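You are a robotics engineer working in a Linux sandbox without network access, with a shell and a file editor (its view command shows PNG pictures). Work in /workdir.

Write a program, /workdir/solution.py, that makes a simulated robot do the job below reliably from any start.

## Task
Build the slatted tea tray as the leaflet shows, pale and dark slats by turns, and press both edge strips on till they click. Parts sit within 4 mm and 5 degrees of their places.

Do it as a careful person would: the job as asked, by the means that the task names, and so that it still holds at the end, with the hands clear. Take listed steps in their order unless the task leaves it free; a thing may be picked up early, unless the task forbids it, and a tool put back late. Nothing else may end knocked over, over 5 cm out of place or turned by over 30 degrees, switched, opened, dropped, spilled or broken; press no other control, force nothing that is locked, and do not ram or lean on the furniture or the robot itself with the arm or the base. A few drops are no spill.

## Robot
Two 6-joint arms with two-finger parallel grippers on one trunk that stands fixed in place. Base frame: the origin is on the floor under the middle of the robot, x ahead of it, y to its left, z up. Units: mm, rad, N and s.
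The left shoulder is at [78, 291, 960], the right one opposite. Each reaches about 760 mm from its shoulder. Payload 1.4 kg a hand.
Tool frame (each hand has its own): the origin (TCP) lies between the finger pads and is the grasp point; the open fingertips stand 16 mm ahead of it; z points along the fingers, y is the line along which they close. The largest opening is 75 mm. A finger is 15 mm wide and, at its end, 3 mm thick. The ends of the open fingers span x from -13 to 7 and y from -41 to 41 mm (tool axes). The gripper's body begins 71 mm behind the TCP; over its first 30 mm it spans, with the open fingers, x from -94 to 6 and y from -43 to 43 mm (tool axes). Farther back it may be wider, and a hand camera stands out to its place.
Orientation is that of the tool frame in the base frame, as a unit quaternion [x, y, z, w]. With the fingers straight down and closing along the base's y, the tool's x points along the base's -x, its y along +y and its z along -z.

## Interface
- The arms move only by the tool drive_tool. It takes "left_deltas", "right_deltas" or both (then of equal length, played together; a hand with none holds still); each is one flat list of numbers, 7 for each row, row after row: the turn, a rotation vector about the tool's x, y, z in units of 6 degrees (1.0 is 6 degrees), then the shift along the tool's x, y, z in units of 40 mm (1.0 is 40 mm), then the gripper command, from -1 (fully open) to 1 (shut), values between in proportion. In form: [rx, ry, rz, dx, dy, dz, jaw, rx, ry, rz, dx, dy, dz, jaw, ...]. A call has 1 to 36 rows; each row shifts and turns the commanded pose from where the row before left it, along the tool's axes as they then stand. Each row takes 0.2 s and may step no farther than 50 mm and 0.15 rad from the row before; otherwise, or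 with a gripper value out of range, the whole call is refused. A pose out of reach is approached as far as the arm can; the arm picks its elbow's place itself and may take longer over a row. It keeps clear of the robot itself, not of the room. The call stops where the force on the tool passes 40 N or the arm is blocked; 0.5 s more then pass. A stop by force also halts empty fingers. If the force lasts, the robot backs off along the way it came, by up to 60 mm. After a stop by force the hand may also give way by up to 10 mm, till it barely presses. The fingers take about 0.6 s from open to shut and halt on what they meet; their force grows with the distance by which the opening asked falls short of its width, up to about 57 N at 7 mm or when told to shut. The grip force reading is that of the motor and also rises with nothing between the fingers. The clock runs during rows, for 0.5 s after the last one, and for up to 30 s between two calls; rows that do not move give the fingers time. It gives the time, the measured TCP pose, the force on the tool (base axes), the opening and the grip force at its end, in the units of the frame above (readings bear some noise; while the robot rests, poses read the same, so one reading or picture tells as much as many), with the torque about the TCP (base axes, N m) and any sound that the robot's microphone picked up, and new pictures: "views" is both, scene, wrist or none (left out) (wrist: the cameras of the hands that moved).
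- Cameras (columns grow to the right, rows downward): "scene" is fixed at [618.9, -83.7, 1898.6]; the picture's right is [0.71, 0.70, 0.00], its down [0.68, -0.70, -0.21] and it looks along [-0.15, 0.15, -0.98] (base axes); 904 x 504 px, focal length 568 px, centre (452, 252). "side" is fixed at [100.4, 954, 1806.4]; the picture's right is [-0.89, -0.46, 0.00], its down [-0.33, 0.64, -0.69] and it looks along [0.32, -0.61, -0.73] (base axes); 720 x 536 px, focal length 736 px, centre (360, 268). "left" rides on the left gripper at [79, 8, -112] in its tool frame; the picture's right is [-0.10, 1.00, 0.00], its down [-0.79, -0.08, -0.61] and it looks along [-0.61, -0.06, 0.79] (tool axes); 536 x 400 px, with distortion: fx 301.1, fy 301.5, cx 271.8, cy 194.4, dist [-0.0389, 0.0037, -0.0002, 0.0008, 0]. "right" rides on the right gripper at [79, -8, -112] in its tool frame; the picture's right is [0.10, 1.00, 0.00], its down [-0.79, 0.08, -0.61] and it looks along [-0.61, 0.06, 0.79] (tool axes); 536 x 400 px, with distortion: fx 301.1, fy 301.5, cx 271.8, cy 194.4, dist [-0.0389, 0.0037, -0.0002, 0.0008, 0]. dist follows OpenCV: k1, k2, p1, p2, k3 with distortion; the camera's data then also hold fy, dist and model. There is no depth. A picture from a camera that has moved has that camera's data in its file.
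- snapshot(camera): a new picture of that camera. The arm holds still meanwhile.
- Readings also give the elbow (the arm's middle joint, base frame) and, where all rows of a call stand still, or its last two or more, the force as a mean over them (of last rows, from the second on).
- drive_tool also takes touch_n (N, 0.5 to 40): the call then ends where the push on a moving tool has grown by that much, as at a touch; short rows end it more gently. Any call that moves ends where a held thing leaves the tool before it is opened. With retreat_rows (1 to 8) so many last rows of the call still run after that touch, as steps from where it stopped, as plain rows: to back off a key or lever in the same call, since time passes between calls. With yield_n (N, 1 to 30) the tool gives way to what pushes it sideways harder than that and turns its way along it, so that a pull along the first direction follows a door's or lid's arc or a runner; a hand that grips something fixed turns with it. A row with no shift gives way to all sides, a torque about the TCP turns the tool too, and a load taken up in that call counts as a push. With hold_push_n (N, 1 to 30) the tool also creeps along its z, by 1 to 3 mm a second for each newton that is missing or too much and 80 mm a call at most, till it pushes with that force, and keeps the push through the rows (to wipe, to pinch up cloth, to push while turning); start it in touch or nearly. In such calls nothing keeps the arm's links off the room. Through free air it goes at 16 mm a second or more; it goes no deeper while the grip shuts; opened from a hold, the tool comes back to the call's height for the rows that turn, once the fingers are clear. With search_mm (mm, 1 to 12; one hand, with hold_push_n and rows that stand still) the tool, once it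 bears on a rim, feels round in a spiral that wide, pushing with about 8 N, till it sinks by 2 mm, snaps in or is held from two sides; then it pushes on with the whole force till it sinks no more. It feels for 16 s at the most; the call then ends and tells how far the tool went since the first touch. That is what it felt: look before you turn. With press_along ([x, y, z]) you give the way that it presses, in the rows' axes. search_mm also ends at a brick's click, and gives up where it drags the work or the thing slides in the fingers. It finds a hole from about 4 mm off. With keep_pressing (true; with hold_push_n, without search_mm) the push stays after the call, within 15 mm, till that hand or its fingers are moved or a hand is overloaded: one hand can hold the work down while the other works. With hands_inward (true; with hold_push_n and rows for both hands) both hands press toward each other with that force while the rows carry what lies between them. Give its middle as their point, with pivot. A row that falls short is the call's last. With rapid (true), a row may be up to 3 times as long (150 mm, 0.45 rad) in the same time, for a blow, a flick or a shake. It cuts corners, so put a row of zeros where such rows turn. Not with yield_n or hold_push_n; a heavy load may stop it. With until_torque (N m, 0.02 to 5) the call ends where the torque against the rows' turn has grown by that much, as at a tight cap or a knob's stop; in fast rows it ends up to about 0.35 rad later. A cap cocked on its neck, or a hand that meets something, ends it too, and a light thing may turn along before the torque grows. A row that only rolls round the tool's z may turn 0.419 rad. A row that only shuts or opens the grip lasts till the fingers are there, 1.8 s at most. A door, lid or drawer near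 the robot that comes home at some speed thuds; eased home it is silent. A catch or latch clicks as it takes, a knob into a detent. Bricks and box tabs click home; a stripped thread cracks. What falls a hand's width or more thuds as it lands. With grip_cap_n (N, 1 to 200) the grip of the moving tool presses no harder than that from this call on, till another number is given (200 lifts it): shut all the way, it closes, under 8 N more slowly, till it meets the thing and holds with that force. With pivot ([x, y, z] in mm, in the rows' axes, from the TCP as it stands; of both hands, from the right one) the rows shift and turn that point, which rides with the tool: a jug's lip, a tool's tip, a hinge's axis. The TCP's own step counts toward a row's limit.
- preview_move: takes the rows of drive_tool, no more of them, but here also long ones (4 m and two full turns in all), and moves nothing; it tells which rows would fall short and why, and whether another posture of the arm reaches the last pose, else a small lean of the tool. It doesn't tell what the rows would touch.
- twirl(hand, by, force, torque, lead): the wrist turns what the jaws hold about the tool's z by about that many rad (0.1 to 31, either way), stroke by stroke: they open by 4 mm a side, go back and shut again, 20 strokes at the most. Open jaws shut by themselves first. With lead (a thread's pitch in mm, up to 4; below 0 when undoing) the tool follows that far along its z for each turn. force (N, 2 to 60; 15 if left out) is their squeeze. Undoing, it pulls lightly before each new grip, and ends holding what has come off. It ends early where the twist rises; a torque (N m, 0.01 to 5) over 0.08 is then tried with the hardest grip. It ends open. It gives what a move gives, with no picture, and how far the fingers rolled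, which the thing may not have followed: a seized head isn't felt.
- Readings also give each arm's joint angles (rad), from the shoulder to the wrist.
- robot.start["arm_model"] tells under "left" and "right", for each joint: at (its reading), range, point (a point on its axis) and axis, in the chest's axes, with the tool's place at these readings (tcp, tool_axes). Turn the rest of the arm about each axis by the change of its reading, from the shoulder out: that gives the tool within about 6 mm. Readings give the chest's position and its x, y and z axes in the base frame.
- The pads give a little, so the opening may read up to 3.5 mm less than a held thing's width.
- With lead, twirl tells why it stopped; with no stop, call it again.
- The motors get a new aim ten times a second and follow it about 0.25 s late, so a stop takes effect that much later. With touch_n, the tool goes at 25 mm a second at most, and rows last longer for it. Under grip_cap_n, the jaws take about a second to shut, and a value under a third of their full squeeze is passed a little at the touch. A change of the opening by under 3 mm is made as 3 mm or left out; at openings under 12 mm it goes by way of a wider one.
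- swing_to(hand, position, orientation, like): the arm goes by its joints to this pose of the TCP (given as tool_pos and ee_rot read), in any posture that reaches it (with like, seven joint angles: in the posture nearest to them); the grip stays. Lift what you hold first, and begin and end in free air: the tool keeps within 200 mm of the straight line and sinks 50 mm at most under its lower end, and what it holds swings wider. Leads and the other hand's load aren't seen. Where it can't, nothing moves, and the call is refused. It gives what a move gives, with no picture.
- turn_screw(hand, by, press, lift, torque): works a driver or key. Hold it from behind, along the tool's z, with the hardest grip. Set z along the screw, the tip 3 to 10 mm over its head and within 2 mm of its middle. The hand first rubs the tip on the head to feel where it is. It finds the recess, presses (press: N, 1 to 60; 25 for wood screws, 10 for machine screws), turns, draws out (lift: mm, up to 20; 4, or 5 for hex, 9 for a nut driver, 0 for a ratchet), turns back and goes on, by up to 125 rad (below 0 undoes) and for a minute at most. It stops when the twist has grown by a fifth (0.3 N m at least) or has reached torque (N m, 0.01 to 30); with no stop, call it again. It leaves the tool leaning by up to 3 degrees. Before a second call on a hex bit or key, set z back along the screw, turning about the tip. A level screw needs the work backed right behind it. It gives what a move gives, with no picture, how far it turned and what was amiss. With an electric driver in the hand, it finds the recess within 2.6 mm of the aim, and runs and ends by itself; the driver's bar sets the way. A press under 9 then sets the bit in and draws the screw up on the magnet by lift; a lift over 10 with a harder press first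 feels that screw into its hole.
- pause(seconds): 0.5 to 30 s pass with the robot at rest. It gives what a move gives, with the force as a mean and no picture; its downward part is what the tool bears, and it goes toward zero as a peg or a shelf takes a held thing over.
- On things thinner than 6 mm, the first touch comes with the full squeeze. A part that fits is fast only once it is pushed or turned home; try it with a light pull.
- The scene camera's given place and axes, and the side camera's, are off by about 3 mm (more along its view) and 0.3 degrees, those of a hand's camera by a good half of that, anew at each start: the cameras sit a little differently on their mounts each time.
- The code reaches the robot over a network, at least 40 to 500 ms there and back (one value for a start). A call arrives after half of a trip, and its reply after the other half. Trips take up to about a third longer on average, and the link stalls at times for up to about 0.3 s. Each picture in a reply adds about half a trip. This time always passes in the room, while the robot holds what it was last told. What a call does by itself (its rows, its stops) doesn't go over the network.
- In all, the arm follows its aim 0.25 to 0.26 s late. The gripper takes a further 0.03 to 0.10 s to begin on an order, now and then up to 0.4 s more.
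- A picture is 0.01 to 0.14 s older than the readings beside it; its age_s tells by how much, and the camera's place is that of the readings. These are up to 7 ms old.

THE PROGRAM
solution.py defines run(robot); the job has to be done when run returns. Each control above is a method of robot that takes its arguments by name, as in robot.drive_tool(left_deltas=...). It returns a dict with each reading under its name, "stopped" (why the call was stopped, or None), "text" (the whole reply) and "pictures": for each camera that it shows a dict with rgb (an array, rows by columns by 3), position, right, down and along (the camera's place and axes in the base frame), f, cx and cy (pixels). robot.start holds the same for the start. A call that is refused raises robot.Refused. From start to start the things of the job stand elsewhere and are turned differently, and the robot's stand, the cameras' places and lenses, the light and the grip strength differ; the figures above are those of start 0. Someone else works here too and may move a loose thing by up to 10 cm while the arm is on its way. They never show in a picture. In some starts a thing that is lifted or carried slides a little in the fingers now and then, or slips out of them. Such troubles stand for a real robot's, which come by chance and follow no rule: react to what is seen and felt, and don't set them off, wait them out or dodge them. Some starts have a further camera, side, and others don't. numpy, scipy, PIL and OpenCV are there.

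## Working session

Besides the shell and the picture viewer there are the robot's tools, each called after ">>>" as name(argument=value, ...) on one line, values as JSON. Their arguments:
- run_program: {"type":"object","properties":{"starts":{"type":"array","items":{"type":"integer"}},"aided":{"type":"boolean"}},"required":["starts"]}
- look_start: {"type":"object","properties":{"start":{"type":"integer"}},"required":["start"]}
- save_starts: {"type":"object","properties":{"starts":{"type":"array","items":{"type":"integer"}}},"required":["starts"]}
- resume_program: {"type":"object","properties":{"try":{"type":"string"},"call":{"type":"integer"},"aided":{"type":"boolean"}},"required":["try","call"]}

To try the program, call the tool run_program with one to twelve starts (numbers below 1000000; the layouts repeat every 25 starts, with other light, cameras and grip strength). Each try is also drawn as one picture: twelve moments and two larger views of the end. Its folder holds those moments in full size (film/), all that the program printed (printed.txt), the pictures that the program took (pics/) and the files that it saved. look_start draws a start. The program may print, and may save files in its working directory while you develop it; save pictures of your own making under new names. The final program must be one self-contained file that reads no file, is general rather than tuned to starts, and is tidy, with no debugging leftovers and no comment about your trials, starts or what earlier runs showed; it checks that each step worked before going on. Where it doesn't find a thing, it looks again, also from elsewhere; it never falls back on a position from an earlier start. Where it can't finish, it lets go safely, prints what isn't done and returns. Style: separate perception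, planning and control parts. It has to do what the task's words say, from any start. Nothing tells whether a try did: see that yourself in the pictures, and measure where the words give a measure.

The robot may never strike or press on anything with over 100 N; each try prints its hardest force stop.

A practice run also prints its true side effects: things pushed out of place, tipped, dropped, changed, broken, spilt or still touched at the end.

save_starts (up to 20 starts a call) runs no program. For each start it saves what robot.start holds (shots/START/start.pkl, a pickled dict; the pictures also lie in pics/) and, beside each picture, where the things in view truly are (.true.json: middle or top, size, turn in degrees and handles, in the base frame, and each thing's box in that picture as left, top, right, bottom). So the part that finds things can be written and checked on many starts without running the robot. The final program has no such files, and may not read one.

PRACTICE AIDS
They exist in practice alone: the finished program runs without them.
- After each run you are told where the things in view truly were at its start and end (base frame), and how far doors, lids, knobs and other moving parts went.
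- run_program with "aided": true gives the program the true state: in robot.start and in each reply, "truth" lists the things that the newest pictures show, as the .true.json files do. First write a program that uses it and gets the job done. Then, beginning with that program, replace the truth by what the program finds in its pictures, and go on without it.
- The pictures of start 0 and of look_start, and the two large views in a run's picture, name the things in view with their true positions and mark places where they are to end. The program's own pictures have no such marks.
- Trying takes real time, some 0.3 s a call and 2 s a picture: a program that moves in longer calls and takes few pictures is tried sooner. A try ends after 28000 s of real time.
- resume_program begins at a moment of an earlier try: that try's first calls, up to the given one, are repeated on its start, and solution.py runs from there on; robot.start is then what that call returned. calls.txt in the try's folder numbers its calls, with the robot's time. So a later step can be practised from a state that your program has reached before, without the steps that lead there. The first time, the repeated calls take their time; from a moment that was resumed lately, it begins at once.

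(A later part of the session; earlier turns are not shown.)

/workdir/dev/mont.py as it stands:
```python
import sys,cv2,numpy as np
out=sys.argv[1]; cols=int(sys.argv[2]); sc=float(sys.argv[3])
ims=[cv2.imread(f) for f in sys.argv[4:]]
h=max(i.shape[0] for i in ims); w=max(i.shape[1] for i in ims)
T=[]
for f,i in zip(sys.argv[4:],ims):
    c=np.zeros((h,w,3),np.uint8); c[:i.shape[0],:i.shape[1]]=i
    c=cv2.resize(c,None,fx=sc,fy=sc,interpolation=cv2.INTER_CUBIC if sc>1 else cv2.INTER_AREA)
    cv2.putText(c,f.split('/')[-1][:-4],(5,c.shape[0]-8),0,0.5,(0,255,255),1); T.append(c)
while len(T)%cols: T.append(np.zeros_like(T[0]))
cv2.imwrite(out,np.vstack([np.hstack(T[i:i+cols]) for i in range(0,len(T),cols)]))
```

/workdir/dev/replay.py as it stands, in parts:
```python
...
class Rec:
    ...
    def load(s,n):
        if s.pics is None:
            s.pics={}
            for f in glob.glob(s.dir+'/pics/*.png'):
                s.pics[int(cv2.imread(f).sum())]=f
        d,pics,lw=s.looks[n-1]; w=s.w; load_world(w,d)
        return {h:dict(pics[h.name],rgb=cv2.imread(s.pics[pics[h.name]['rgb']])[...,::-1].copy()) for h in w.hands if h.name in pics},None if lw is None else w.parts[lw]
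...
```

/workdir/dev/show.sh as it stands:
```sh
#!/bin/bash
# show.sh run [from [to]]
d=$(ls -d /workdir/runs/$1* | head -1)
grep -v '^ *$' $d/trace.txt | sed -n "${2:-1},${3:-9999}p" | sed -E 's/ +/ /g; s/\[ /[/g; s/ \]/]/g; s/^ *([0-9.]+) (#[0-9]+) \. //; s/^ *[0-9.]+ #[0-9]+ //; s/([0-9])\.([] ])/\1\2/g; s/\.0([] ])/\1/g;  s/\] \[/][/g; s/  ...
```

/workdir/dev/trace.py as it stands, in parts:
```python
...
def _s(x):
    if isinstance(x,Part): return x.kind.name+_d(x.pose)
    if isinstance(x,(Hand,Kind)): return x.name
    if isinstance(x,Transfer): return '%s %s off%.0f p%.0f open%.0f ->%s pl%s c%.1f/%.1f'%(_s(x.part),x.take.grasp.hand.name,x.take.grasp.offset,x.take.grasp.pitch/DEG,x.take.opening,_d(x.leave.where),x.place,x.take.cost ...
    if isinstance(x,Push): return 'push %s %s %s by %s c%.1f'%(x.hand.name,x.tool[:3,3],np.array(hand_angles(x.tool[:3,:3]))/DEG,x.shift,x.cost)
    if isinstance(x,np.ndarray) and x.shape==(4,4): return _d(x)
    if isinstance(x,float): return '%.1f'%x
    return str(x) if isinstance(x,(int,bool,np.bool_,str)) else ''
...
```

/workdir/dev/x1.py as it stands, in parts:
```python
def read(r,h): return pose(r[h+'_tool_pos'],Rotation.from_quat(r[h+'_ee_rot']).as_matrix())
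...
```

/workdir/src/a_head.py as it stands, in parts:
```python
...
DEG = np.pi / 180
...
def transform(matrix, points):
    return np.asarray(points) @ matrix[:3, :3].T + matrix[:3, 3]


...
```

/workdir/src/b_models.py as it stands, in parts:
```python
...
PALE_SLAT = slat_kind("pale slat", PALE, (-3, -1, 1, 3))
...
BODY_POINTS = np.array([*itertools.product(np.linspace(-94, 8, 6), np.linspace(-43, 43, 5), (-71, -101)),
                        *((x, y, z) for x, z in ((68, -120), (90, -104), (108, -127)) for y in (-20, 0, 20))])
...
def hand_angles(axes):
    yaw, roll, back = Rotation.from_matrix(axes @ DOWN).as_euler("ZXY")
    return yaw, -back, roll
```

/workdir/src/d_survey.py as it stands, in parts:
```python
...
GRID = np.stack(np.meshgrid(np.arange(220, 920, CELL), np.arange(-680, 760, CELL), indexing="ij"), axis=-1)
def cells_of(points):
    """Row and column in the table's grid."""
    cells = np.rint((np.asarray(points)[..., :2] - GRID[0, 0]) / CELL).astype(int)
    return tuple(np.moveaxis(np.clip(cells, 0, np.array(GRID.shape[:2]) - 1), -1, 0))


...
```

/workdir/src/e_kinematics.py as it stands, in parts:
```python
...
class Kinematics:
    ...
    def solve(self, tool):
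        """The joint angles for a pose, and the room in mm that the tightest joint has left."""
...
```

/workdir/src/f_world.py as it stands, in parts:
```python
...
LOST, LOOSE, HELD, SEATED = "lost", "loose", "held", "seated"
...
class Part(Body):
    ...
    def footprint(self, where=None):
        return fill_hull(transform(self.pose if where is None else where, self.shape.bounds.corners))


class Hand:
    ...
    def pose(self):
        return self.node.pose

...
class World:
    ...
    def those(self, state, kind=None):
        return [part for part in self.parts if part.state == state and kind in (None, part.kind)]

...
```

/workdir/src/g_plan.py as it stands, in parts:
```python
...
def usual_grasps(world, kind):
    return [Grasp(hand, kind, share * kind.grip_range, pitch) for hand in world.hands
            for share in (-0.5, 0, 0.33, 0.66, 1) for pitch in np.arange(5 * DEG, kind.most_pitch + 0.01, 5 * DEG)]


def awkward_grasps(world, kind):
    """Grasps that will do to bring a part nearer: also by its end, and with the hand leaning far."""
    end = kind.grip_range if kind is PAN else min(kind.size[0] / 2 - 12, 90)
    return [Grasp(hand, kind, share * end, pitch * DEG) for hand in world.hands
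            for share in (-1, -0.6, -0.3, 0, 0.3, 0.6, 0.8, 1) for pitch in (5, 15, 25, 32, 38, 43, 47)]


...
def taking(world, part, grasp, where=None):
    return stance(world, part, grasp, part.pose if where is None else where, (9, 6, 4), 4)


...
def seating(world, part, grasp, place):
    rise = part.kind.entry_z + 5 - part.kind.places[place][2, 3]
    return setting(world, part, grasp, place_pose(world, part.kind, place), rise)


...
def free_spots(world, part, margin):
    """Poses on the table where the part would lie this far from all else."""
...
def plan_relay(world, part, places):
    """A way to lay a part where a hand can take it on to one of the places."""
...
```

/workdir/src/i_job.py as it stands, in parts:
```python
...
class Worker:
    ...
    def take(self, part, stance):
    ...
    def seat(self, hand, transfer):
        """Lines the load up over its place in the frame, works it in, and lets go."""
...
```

View /tmp/m.jpg

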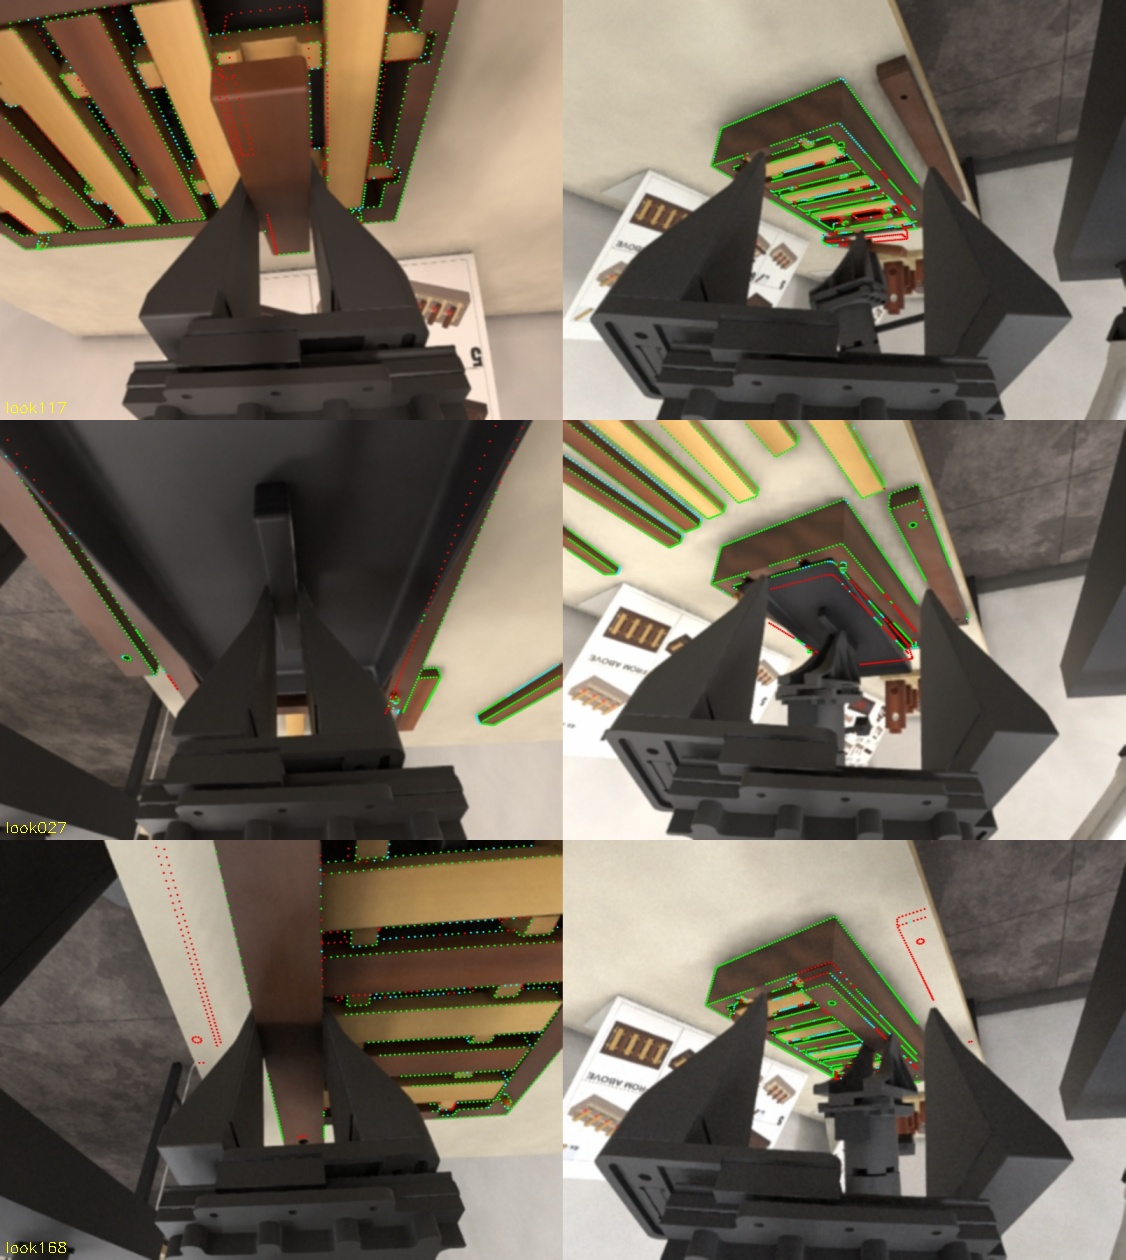

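```bash
cd /workdir && dev/show.sh 014_start2 972 1000; python3 dev/mont.py /tmp/m.jpg 1 0.8 runs/014_start2/look160.jpg runs/014_start2/look159.jpg
```

```text
carry_out edge strip(313.4 81.1 751.8|-90.2) left off0 p10 open48 ->(390.4 54.7 801.0|-87.3) pl1 c0.0/0.1
r [178.5 -517.6 987.8]e[0.5 1.9 -2][-0.2 -0 -0]F[1.1 -0.7 -1] o32 
l [310 85.1 842.8]e[-3.3 2.5 0.6][-0.1 0.4 0]F[-0.5 1.5 -0.5] o48 
LOOK 158 ok l[0.2 -0.2 -0.9][-0 0.2 0] fr92 pa57 da74
l [312.7 82.5 796.2]e[-0.9 -0.1 3.3][-0.2 0.1 -0]F[0.2 -0.6 0.9] o48 
LOOK 159 ok l[0.2 -0.3 -0.2][-0 0 0] fr96
l [313.1 82.6 792.5]e[-1.7 0.3 2.3][-0.3 0.1 -0.1]F[3 -2.3 -0.5] o48 
l [314.4 81.6 771.6]e[-0.5 -0.6 1.5][-0.5 -0.1 -0]F[1.1 -0.5 2.2] o48 
l [312.3 83.7 771.7]e[-2 0.5 0.8][-0.1 0 -0.3]F[-2.2 1.3 -0.3] o48 
l [313.3 82.9 772.5]e[-1.2 1.1 0.7][-0.1 0.1 0]F[-3.8 3.5 0.4] o48 
l [313.7 82.7 772.6]e[-0.9 0.8 0.8][-0 0.1 -0.1]F[-0.8 0.1 -0.5] o29.2 
l [386.9 59.2 845.8]e[-3.5 2.3 -1.1][0.3 0.5 0.1]F[-2.8 1 -2.7] o29.2 [-1.8 -3.9 24.8 -1.8 -3.7 23.3]
r [314.1 -187.3 930]e[0.8 1.5 -0][-0.2 -0.3 -0.3]F[1 0 0.3] o74.8 
LOOK 160 ok l[-0.3 0 0.5][-0.1 -0 -0.2] r[-0.4 1 -0.6][0.1 0 0.1] grip[-1.3 0.1 0.6][0.6 -0.1 -0] off[-3.3 -4.9 25.1 -3.3 -4.2 24] fr87 ed0 ed79 be64 be72
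l [389.5 57.4 842]e[-4.1 3 3.7][0.4 0.5 0.2]F[-2.7 1.5 1.1] o29.2 [-1.5 -1.7 21.4 -1.5 -1 20.3]
l [389.9 56.7 841.6]e[-4.9 3.2 8.7][0.7 0.6 0.2]F[-4.5 2.5 3.9] o29.2 [-0.8 -1.2 21.3 -0.8 -1 19.7]
l [389.9 56.8 841.4]e[-5.6 3.9 13.2][0.9 0.6 0.2]F[0.2 -0.5 6] o29.2 [-0.9 -1.1 21.1 -0.9 -1 19.6]
l [390 56.8 841.3]e[-6.2 4.5 17.7][1.1 0.6 0.2]F[-4.3 2 6.6] o29.2 [-0.9 -1.1 21 -0.9 -0.9 19.5]
l [390.2 56.7 841.1]e[-6.8 5.1 22][1.1 0.5 0.3]F[0.2 -1.1 11.5] o29.2 [-0.8 -0.9 20.3 -0.8 -0.6 19.7]
LOOK 161 ok l[-0.2 0.2 -0.4][-0.2 -0 -0] r[0 0.4 -0.3][0 0 -0] grip[-0.6 0 0][0.1 -0.3 -0] off[-1.9 -1.9 19.9 -1.9 -1.8 21] fr86 ed0 ed79 be60
l [390.3 56.7 841.2]e[-8.2 6.4 26.7][1.1 0.6 0.3]F[-9 5.6 10.8] o29.2 [-1.4 -0.6 20 -1.4 -0.7 20.3]
l [390.2 56.5 841.2]e[-9 7.1 31.7][1 0.4 0.3]F[-6.2 3.6 12.8] o29.2 [-1.3 -0.8 20 -1.3 -0.8 20.3]
l [390.4 56.4 841]e[-9.2 8.1 36.5][1.1 0.7 0.3]F[-6.2 4.5 14.2] o29.2 [-1.2 -0.7 20.2 -1.2 -0.6 19.7]
l [390.4 56.2 840.8]e[-9.9 8.6 41][1.2 0.9 0.3]F[-8.4 6.3 17.2] o29.2 [-1.1 -0.9 20.2 -1.1 -0.6 19.3]
l [390.6 56.3 840.7]e[-10 9.6 45.3][1.3 1.3 0.3]F[-5.1 2.5 19.3] o29.2 [-1.1 -0.5 20.1 -1.1 -0.6 19.2]
LOOK 162 ok l[-0 0.2 -0.7][-0.1 -0.1 -0] r[0.2 0.4 -0.1][0 -0 -0] grip[-0.9 0 -0][0 -0.2 -0] off[-2.7 -1.6 20.1 -2.7 -1.4 20.5] fr87 ed0 ed79 be60 be74 pa71
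l [390.6 56.1 841.2]e[-11.7 10.4 50.3][1.4 1.5 0.4]F[-7.4 5.3 21.1] o29.2 [-2 -0.7 20.3 -2 -0.3 19.9]
l [390.7 55.8 841.2]e[-12.3 11.4 55.1][1.4 1.7 0.3]F[-4.6 3.4 24.2] o29.2 [-1.7 -0.6 20.1 -1.7 -0.4 20.1]
l [390.7 55.6 840.7]e[-12.8 11.9 59.7][1.5 1.8 0.4]F[-7.7 6.8 26] o29.2 [-1.5 -0.8 20 -1.5 -0.3 19.3]
```

View /tmp/m.jpg

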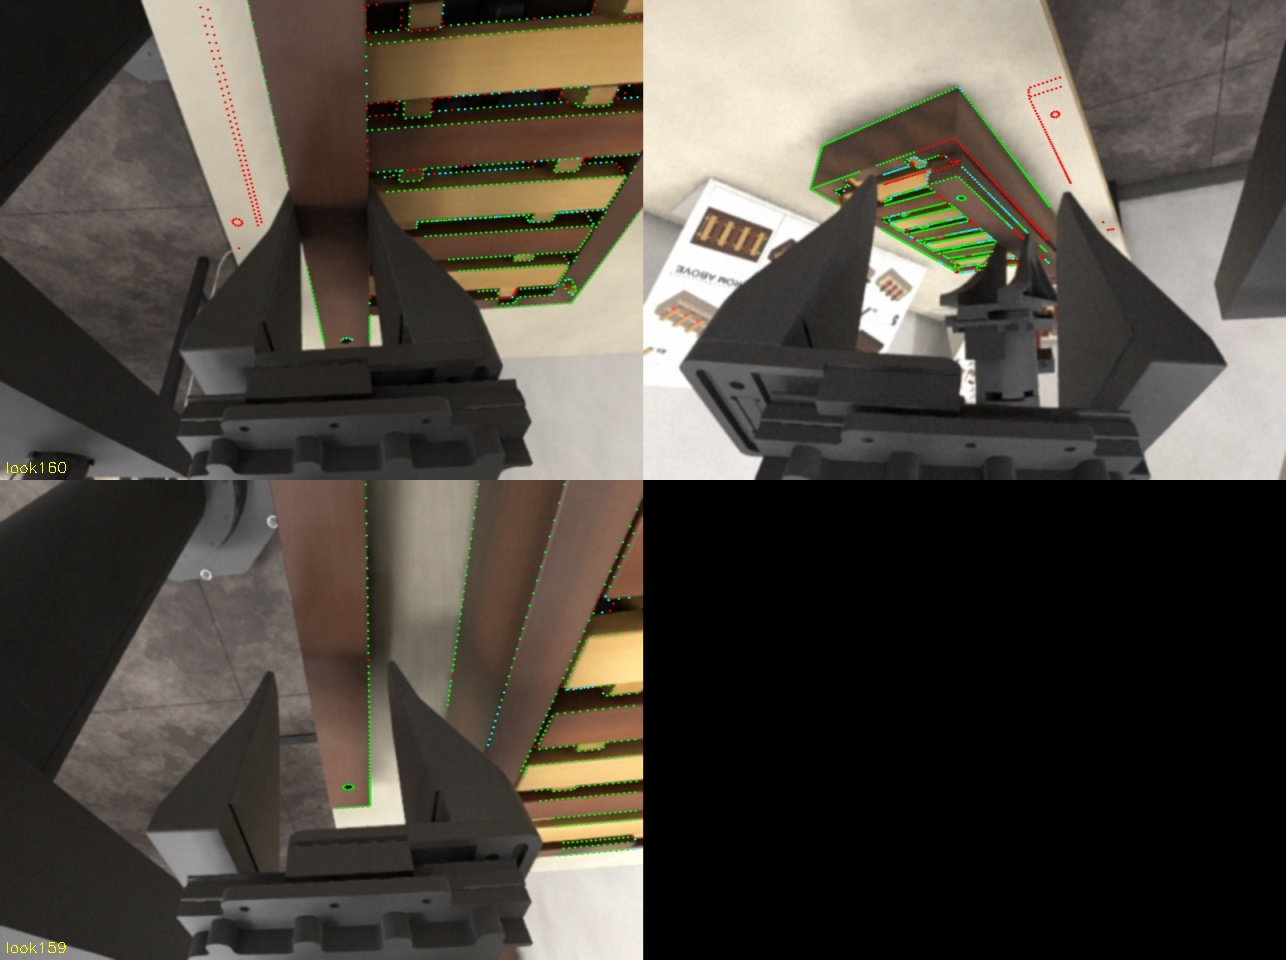

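```bash
cd /workdir && cat > /tmp/t.py <<'E'
exec(open('/workdir/dev/replay.py').read().split("if __name__")[0])
r=Rec('014_start3'); w=r.w
for n in (103,104,115,116):
    r.load(n); h=w.hands[1]
    j,room=h.kinematics.solve(h.reading); print(n,h.pose[:3,3],np.array(hand_angles(h.pose[:3,:3]))/DEG,j/DEG,room,'cam',h.camera.pose[:3,3], 'low',transform(h.pose,BODY_POINTS)[:,2].min())
print(h.kinematics.limits/DEG)
print([ (p.kind.name,p.pose[:3,3]) for p in w.those(LOOSE)])
E
python3 /tmp/t.py; python3 dev/mont.py /tmp/m.jpg 2 0.7 runs/014_start3/look103.jpg runs/014_start3/look104.jpg runs/014_start3/look115.jpg runs/014_start3/look116.jpg; dev/show.sh 014_start3 603 618
```

```text
103 [ 588.4 -155.5  839.6] [90.9 46.3  0.6] [  5.9  68.2  34.8  70.1  45.  -80.9] 8.656110555366354 cam [ 597.9 -291.2  860.4] low 846.0947061131901
104 [ 604.  -153.1  775.4] [91.1 46.5  0. ] [  5.9  80.2  25.3  67.1  44.7 -81. ] 2.6000634327988337 cam [ 613.8 -288.8  795.8] low 781.693584719479
115 [ 653.1 -178.   842.3] [67.9 46.2 -0.3] [  4.2  69.3  33.6  49.6  50.7 -52.5] 7.719168832266064 cam [ 608.2 -306.4  863.6] low 849.2814490809187
116 [ 655.3 -175.7  779.8] [68.1 46.1  0.1] [  4.4  74.6  37.   41.4  50.6 -52.6] 10.604976094250674 cam [ 611.1 -304.2  801.2] low 787.0512114761342
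[[-148.  173.]
 [ -88.  118.]
 [   2.  175.]
 [ -88.   88.]
 [   2.  178.]
 [-118.  118.]]
[('frame', array([462.3, 108. , 740.4])), ('edge strip', array([318.6, 108.3, 740. ])), ('edge strip', array([319. , 107. , 751.9])), ('dark slat', array([ 666.1, -149.5,  740. ]))]
carry_out dark slat(664 -147.9 740.0|68.8) right off17 p47 open42 ->(382 -86 740.0|0.0) plNone c0.4/0.0
r [652.5 -178.2 842.5]e[-0.6 -2.3 0.2][-0.7 0.1 -0.5]F[-6.6 -1.3 -0.4] o42.3 stops so far: 1, the hardest at 40 N
LOOK 115 ok r[-0.2 1.1 0.7][0 -0.1 -0.1] fr50 da100*
r [654.9 -175.7 779.9]e[-2.1 -1.8 1.5][-0.7 0.5 -0.8]F[-0.2 0.4 1.2] o42.3 stops so far: 1, the hardest at 40 N
LOOK 116 ok r[-0.4 -0.3 -0.1][0.1 0.2 -0.1] fr31
r [655.5 -172.5 776]e[-2.6 0.1 -0.8][-0.6 0.6 -0.2]F[5.2 -0.2 -1.5] o42.3 stops so far: 1, the hardest at 40 N
r [653.8 -172.8 771.5]e[-4.6 -1.8 -6.8][-0.5 1 -0.2]F[-14.8 -0.3 0] o42.3 stops so far: 1, the hardest at 40 N
r [658.2 -172.2 779.6]e[-2.7 0.6 -3.6][-0.3 0.6 0.1]F[-4.9 0.3 -0.3] o42.3 stops so far: 1, the hardest at 40 N
r [655.5 -173.1 776.3]e[-4.1 1.2 -5.8][-0.3 1 0.1]F[4.5 0 -0.2] o42.3 stops so far: 1, the hardest at 40 N
r [657.6 -173.2 765.1]e[-2.2 1.1 2.6][-0.3 0.3 0]F[-3.8 0.4 0.9] o42.3 stops so far: 1, the hardest at 40 N
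r [656.8 -173.8 758.8]e[-1.9 0.1 2][-0.4 0.2 -0.1]F[9.4 0.6 -0.4] o42.3 stops so far: 1, the hardest at 40 N
r [656.6 -173.4 757]e[-2.3 1.2 0.1][-0.3 0.1 0.1]F[5.3 0.4 0.8] o22.8 stops so far: 1, the hardest at 40 N
r [355.6 -86.4 842.4]e[-1.2 1 -0.5][-0.5 1.1 0.4]F[2.4 1.3 -0.5] o22.8 stops so far: 1, the hardest at 40 N
LOOK 117 ok r[0.3 -0.1 -0.1][-0 0.1 -0] grip[6.1 0 -0.5][-0.1 -0.5 0] fr75* pa73 da68*
r [347.9 -85.7 766.5]e[-2.8 0.4 0.2][-0.6 0.9 -0.1]F[0.7 -0.9 0.3] o22.8 stops so far: 1, the hardest at 40 N
r [349 -85 765.5]e[-3.4 0.7 0][-0.5 0.9 -0.1]F[-0.2 -0.3 0.9] o22.8 stops so far: 1, the hardest at 40 N
```

View /tmp/m.jpg

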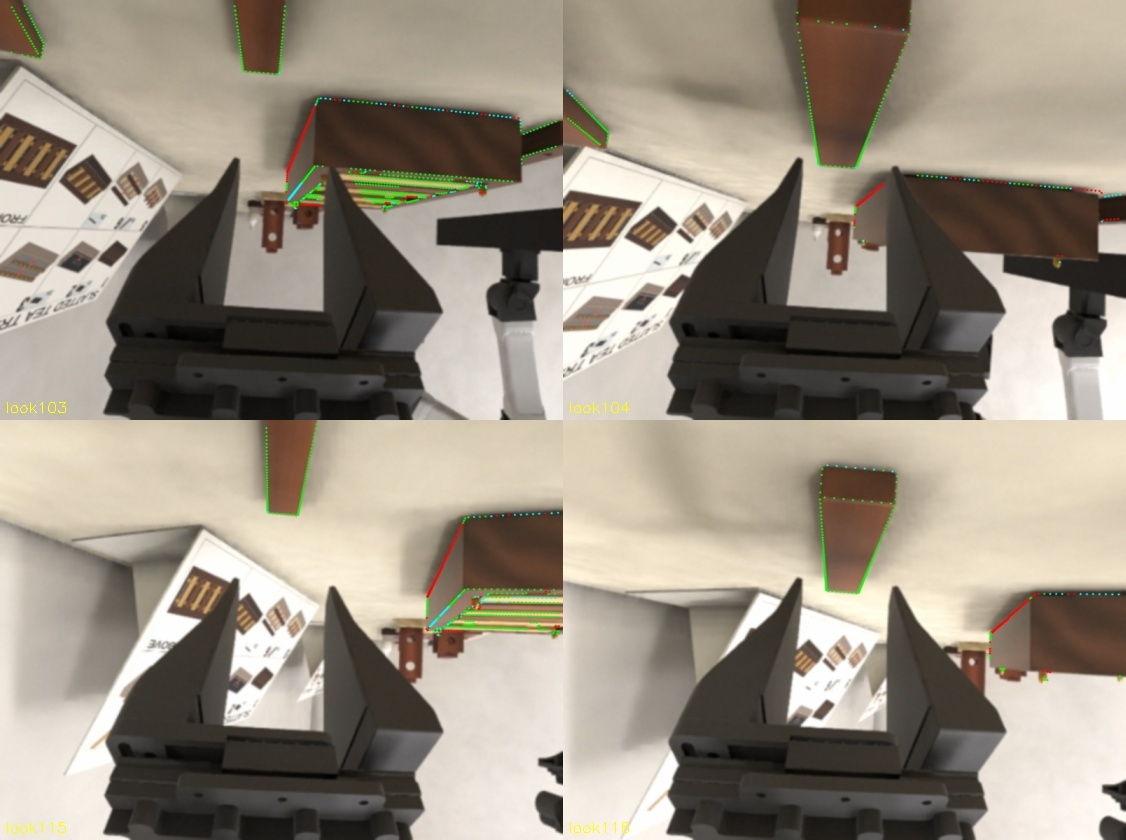

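```bash
cd /workdir && cat > /tmp/t.py <<'E'
exec(open('/workdir/dev/replay.py').read().split("if __name__")[0])
r=Rec('014_start2'); w=r.w; r.load(119)
part=w.those(LOOSE,PALE_SLAT)[0]; print(_s(part),[ _s(p) for p in w.those(LOOSE)])
takes = [take for grasp in awkward_grasps(w, part.kind) for take in [taking(w, part, grasp)] if take]
takes = sorted(takes, key=lambda take: take.cost + 0.5 * take.grasp.cost)[:3]
print([(t.grasp.hand.name,t.grasp.offset,t.grasp.pitch/DEG,t.cost) for t in takes])
seats = [seating(w, part, grasp, 3) for grasp in usual_grasps(w, part.kind)]
seats = sorted(filter(None, seats), key=lambda seat: seat.cost + seat.grasp.cost)[:3]
print([(t.grasp.hand.name,t.grasp.offset,t.grasp.pitch/DEG,t.cost) for t in seats])
sp=list(free_spots(w,part,22)); print(len(sp))
im=np.zeros(GRID.shape[:2]+(3,),np.uint8); im[w.table]=90; im[w.foreign]=(0,0,200)
for p in w.those(LOOSE): im[p.footprint()]=(0,200,200)
for s in sp: im[cells_of(s[:3,3])]=(0,255,0)
cv2.imwrite('/tmp/m.jpg',cv2.resize(im[::-1,::-1],None,fx=2,fy=2,interpolation=0))
t=time.time(); print(_s(plan_relay(w,part,[3])),time.time()-t)
E
python3 /tmp/t.py
```

```text
pale slat(508.8 -183.7 740.0|-91.2) ['frame(466.6 56.9 740.7|92.6)', 'edge strip(313.4 83.3 740.0|-90.0)', 'edge strip(313.8 80.3 751.8|-90.2)', 'pale slat(508.8 -183.7 740.0|-91.2)', 'dark slat(762.0 -194.4 739.9|58.8)', 'dark slat(604.3 -175.4 740.0|82.8)', 'dark slat(553.0 -180.2 739.9|-92.3)']
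[('right', np.float64(0.0), 14.999999999999998, 0.0), ('right', np.float64(0.0), 5.0, 0.0), ('right', np.float64(0.0), 25.0, 0.0)]
[('left', 0, np.float64(10.0), 0.0), ('left', 0, np.float64(14.999999999999998), np.float64(0.0032532676372962386)), ('left', 6.6000000000000005, np.float64(10.0), 0.0)]
4773
 0.6750249862670898
```

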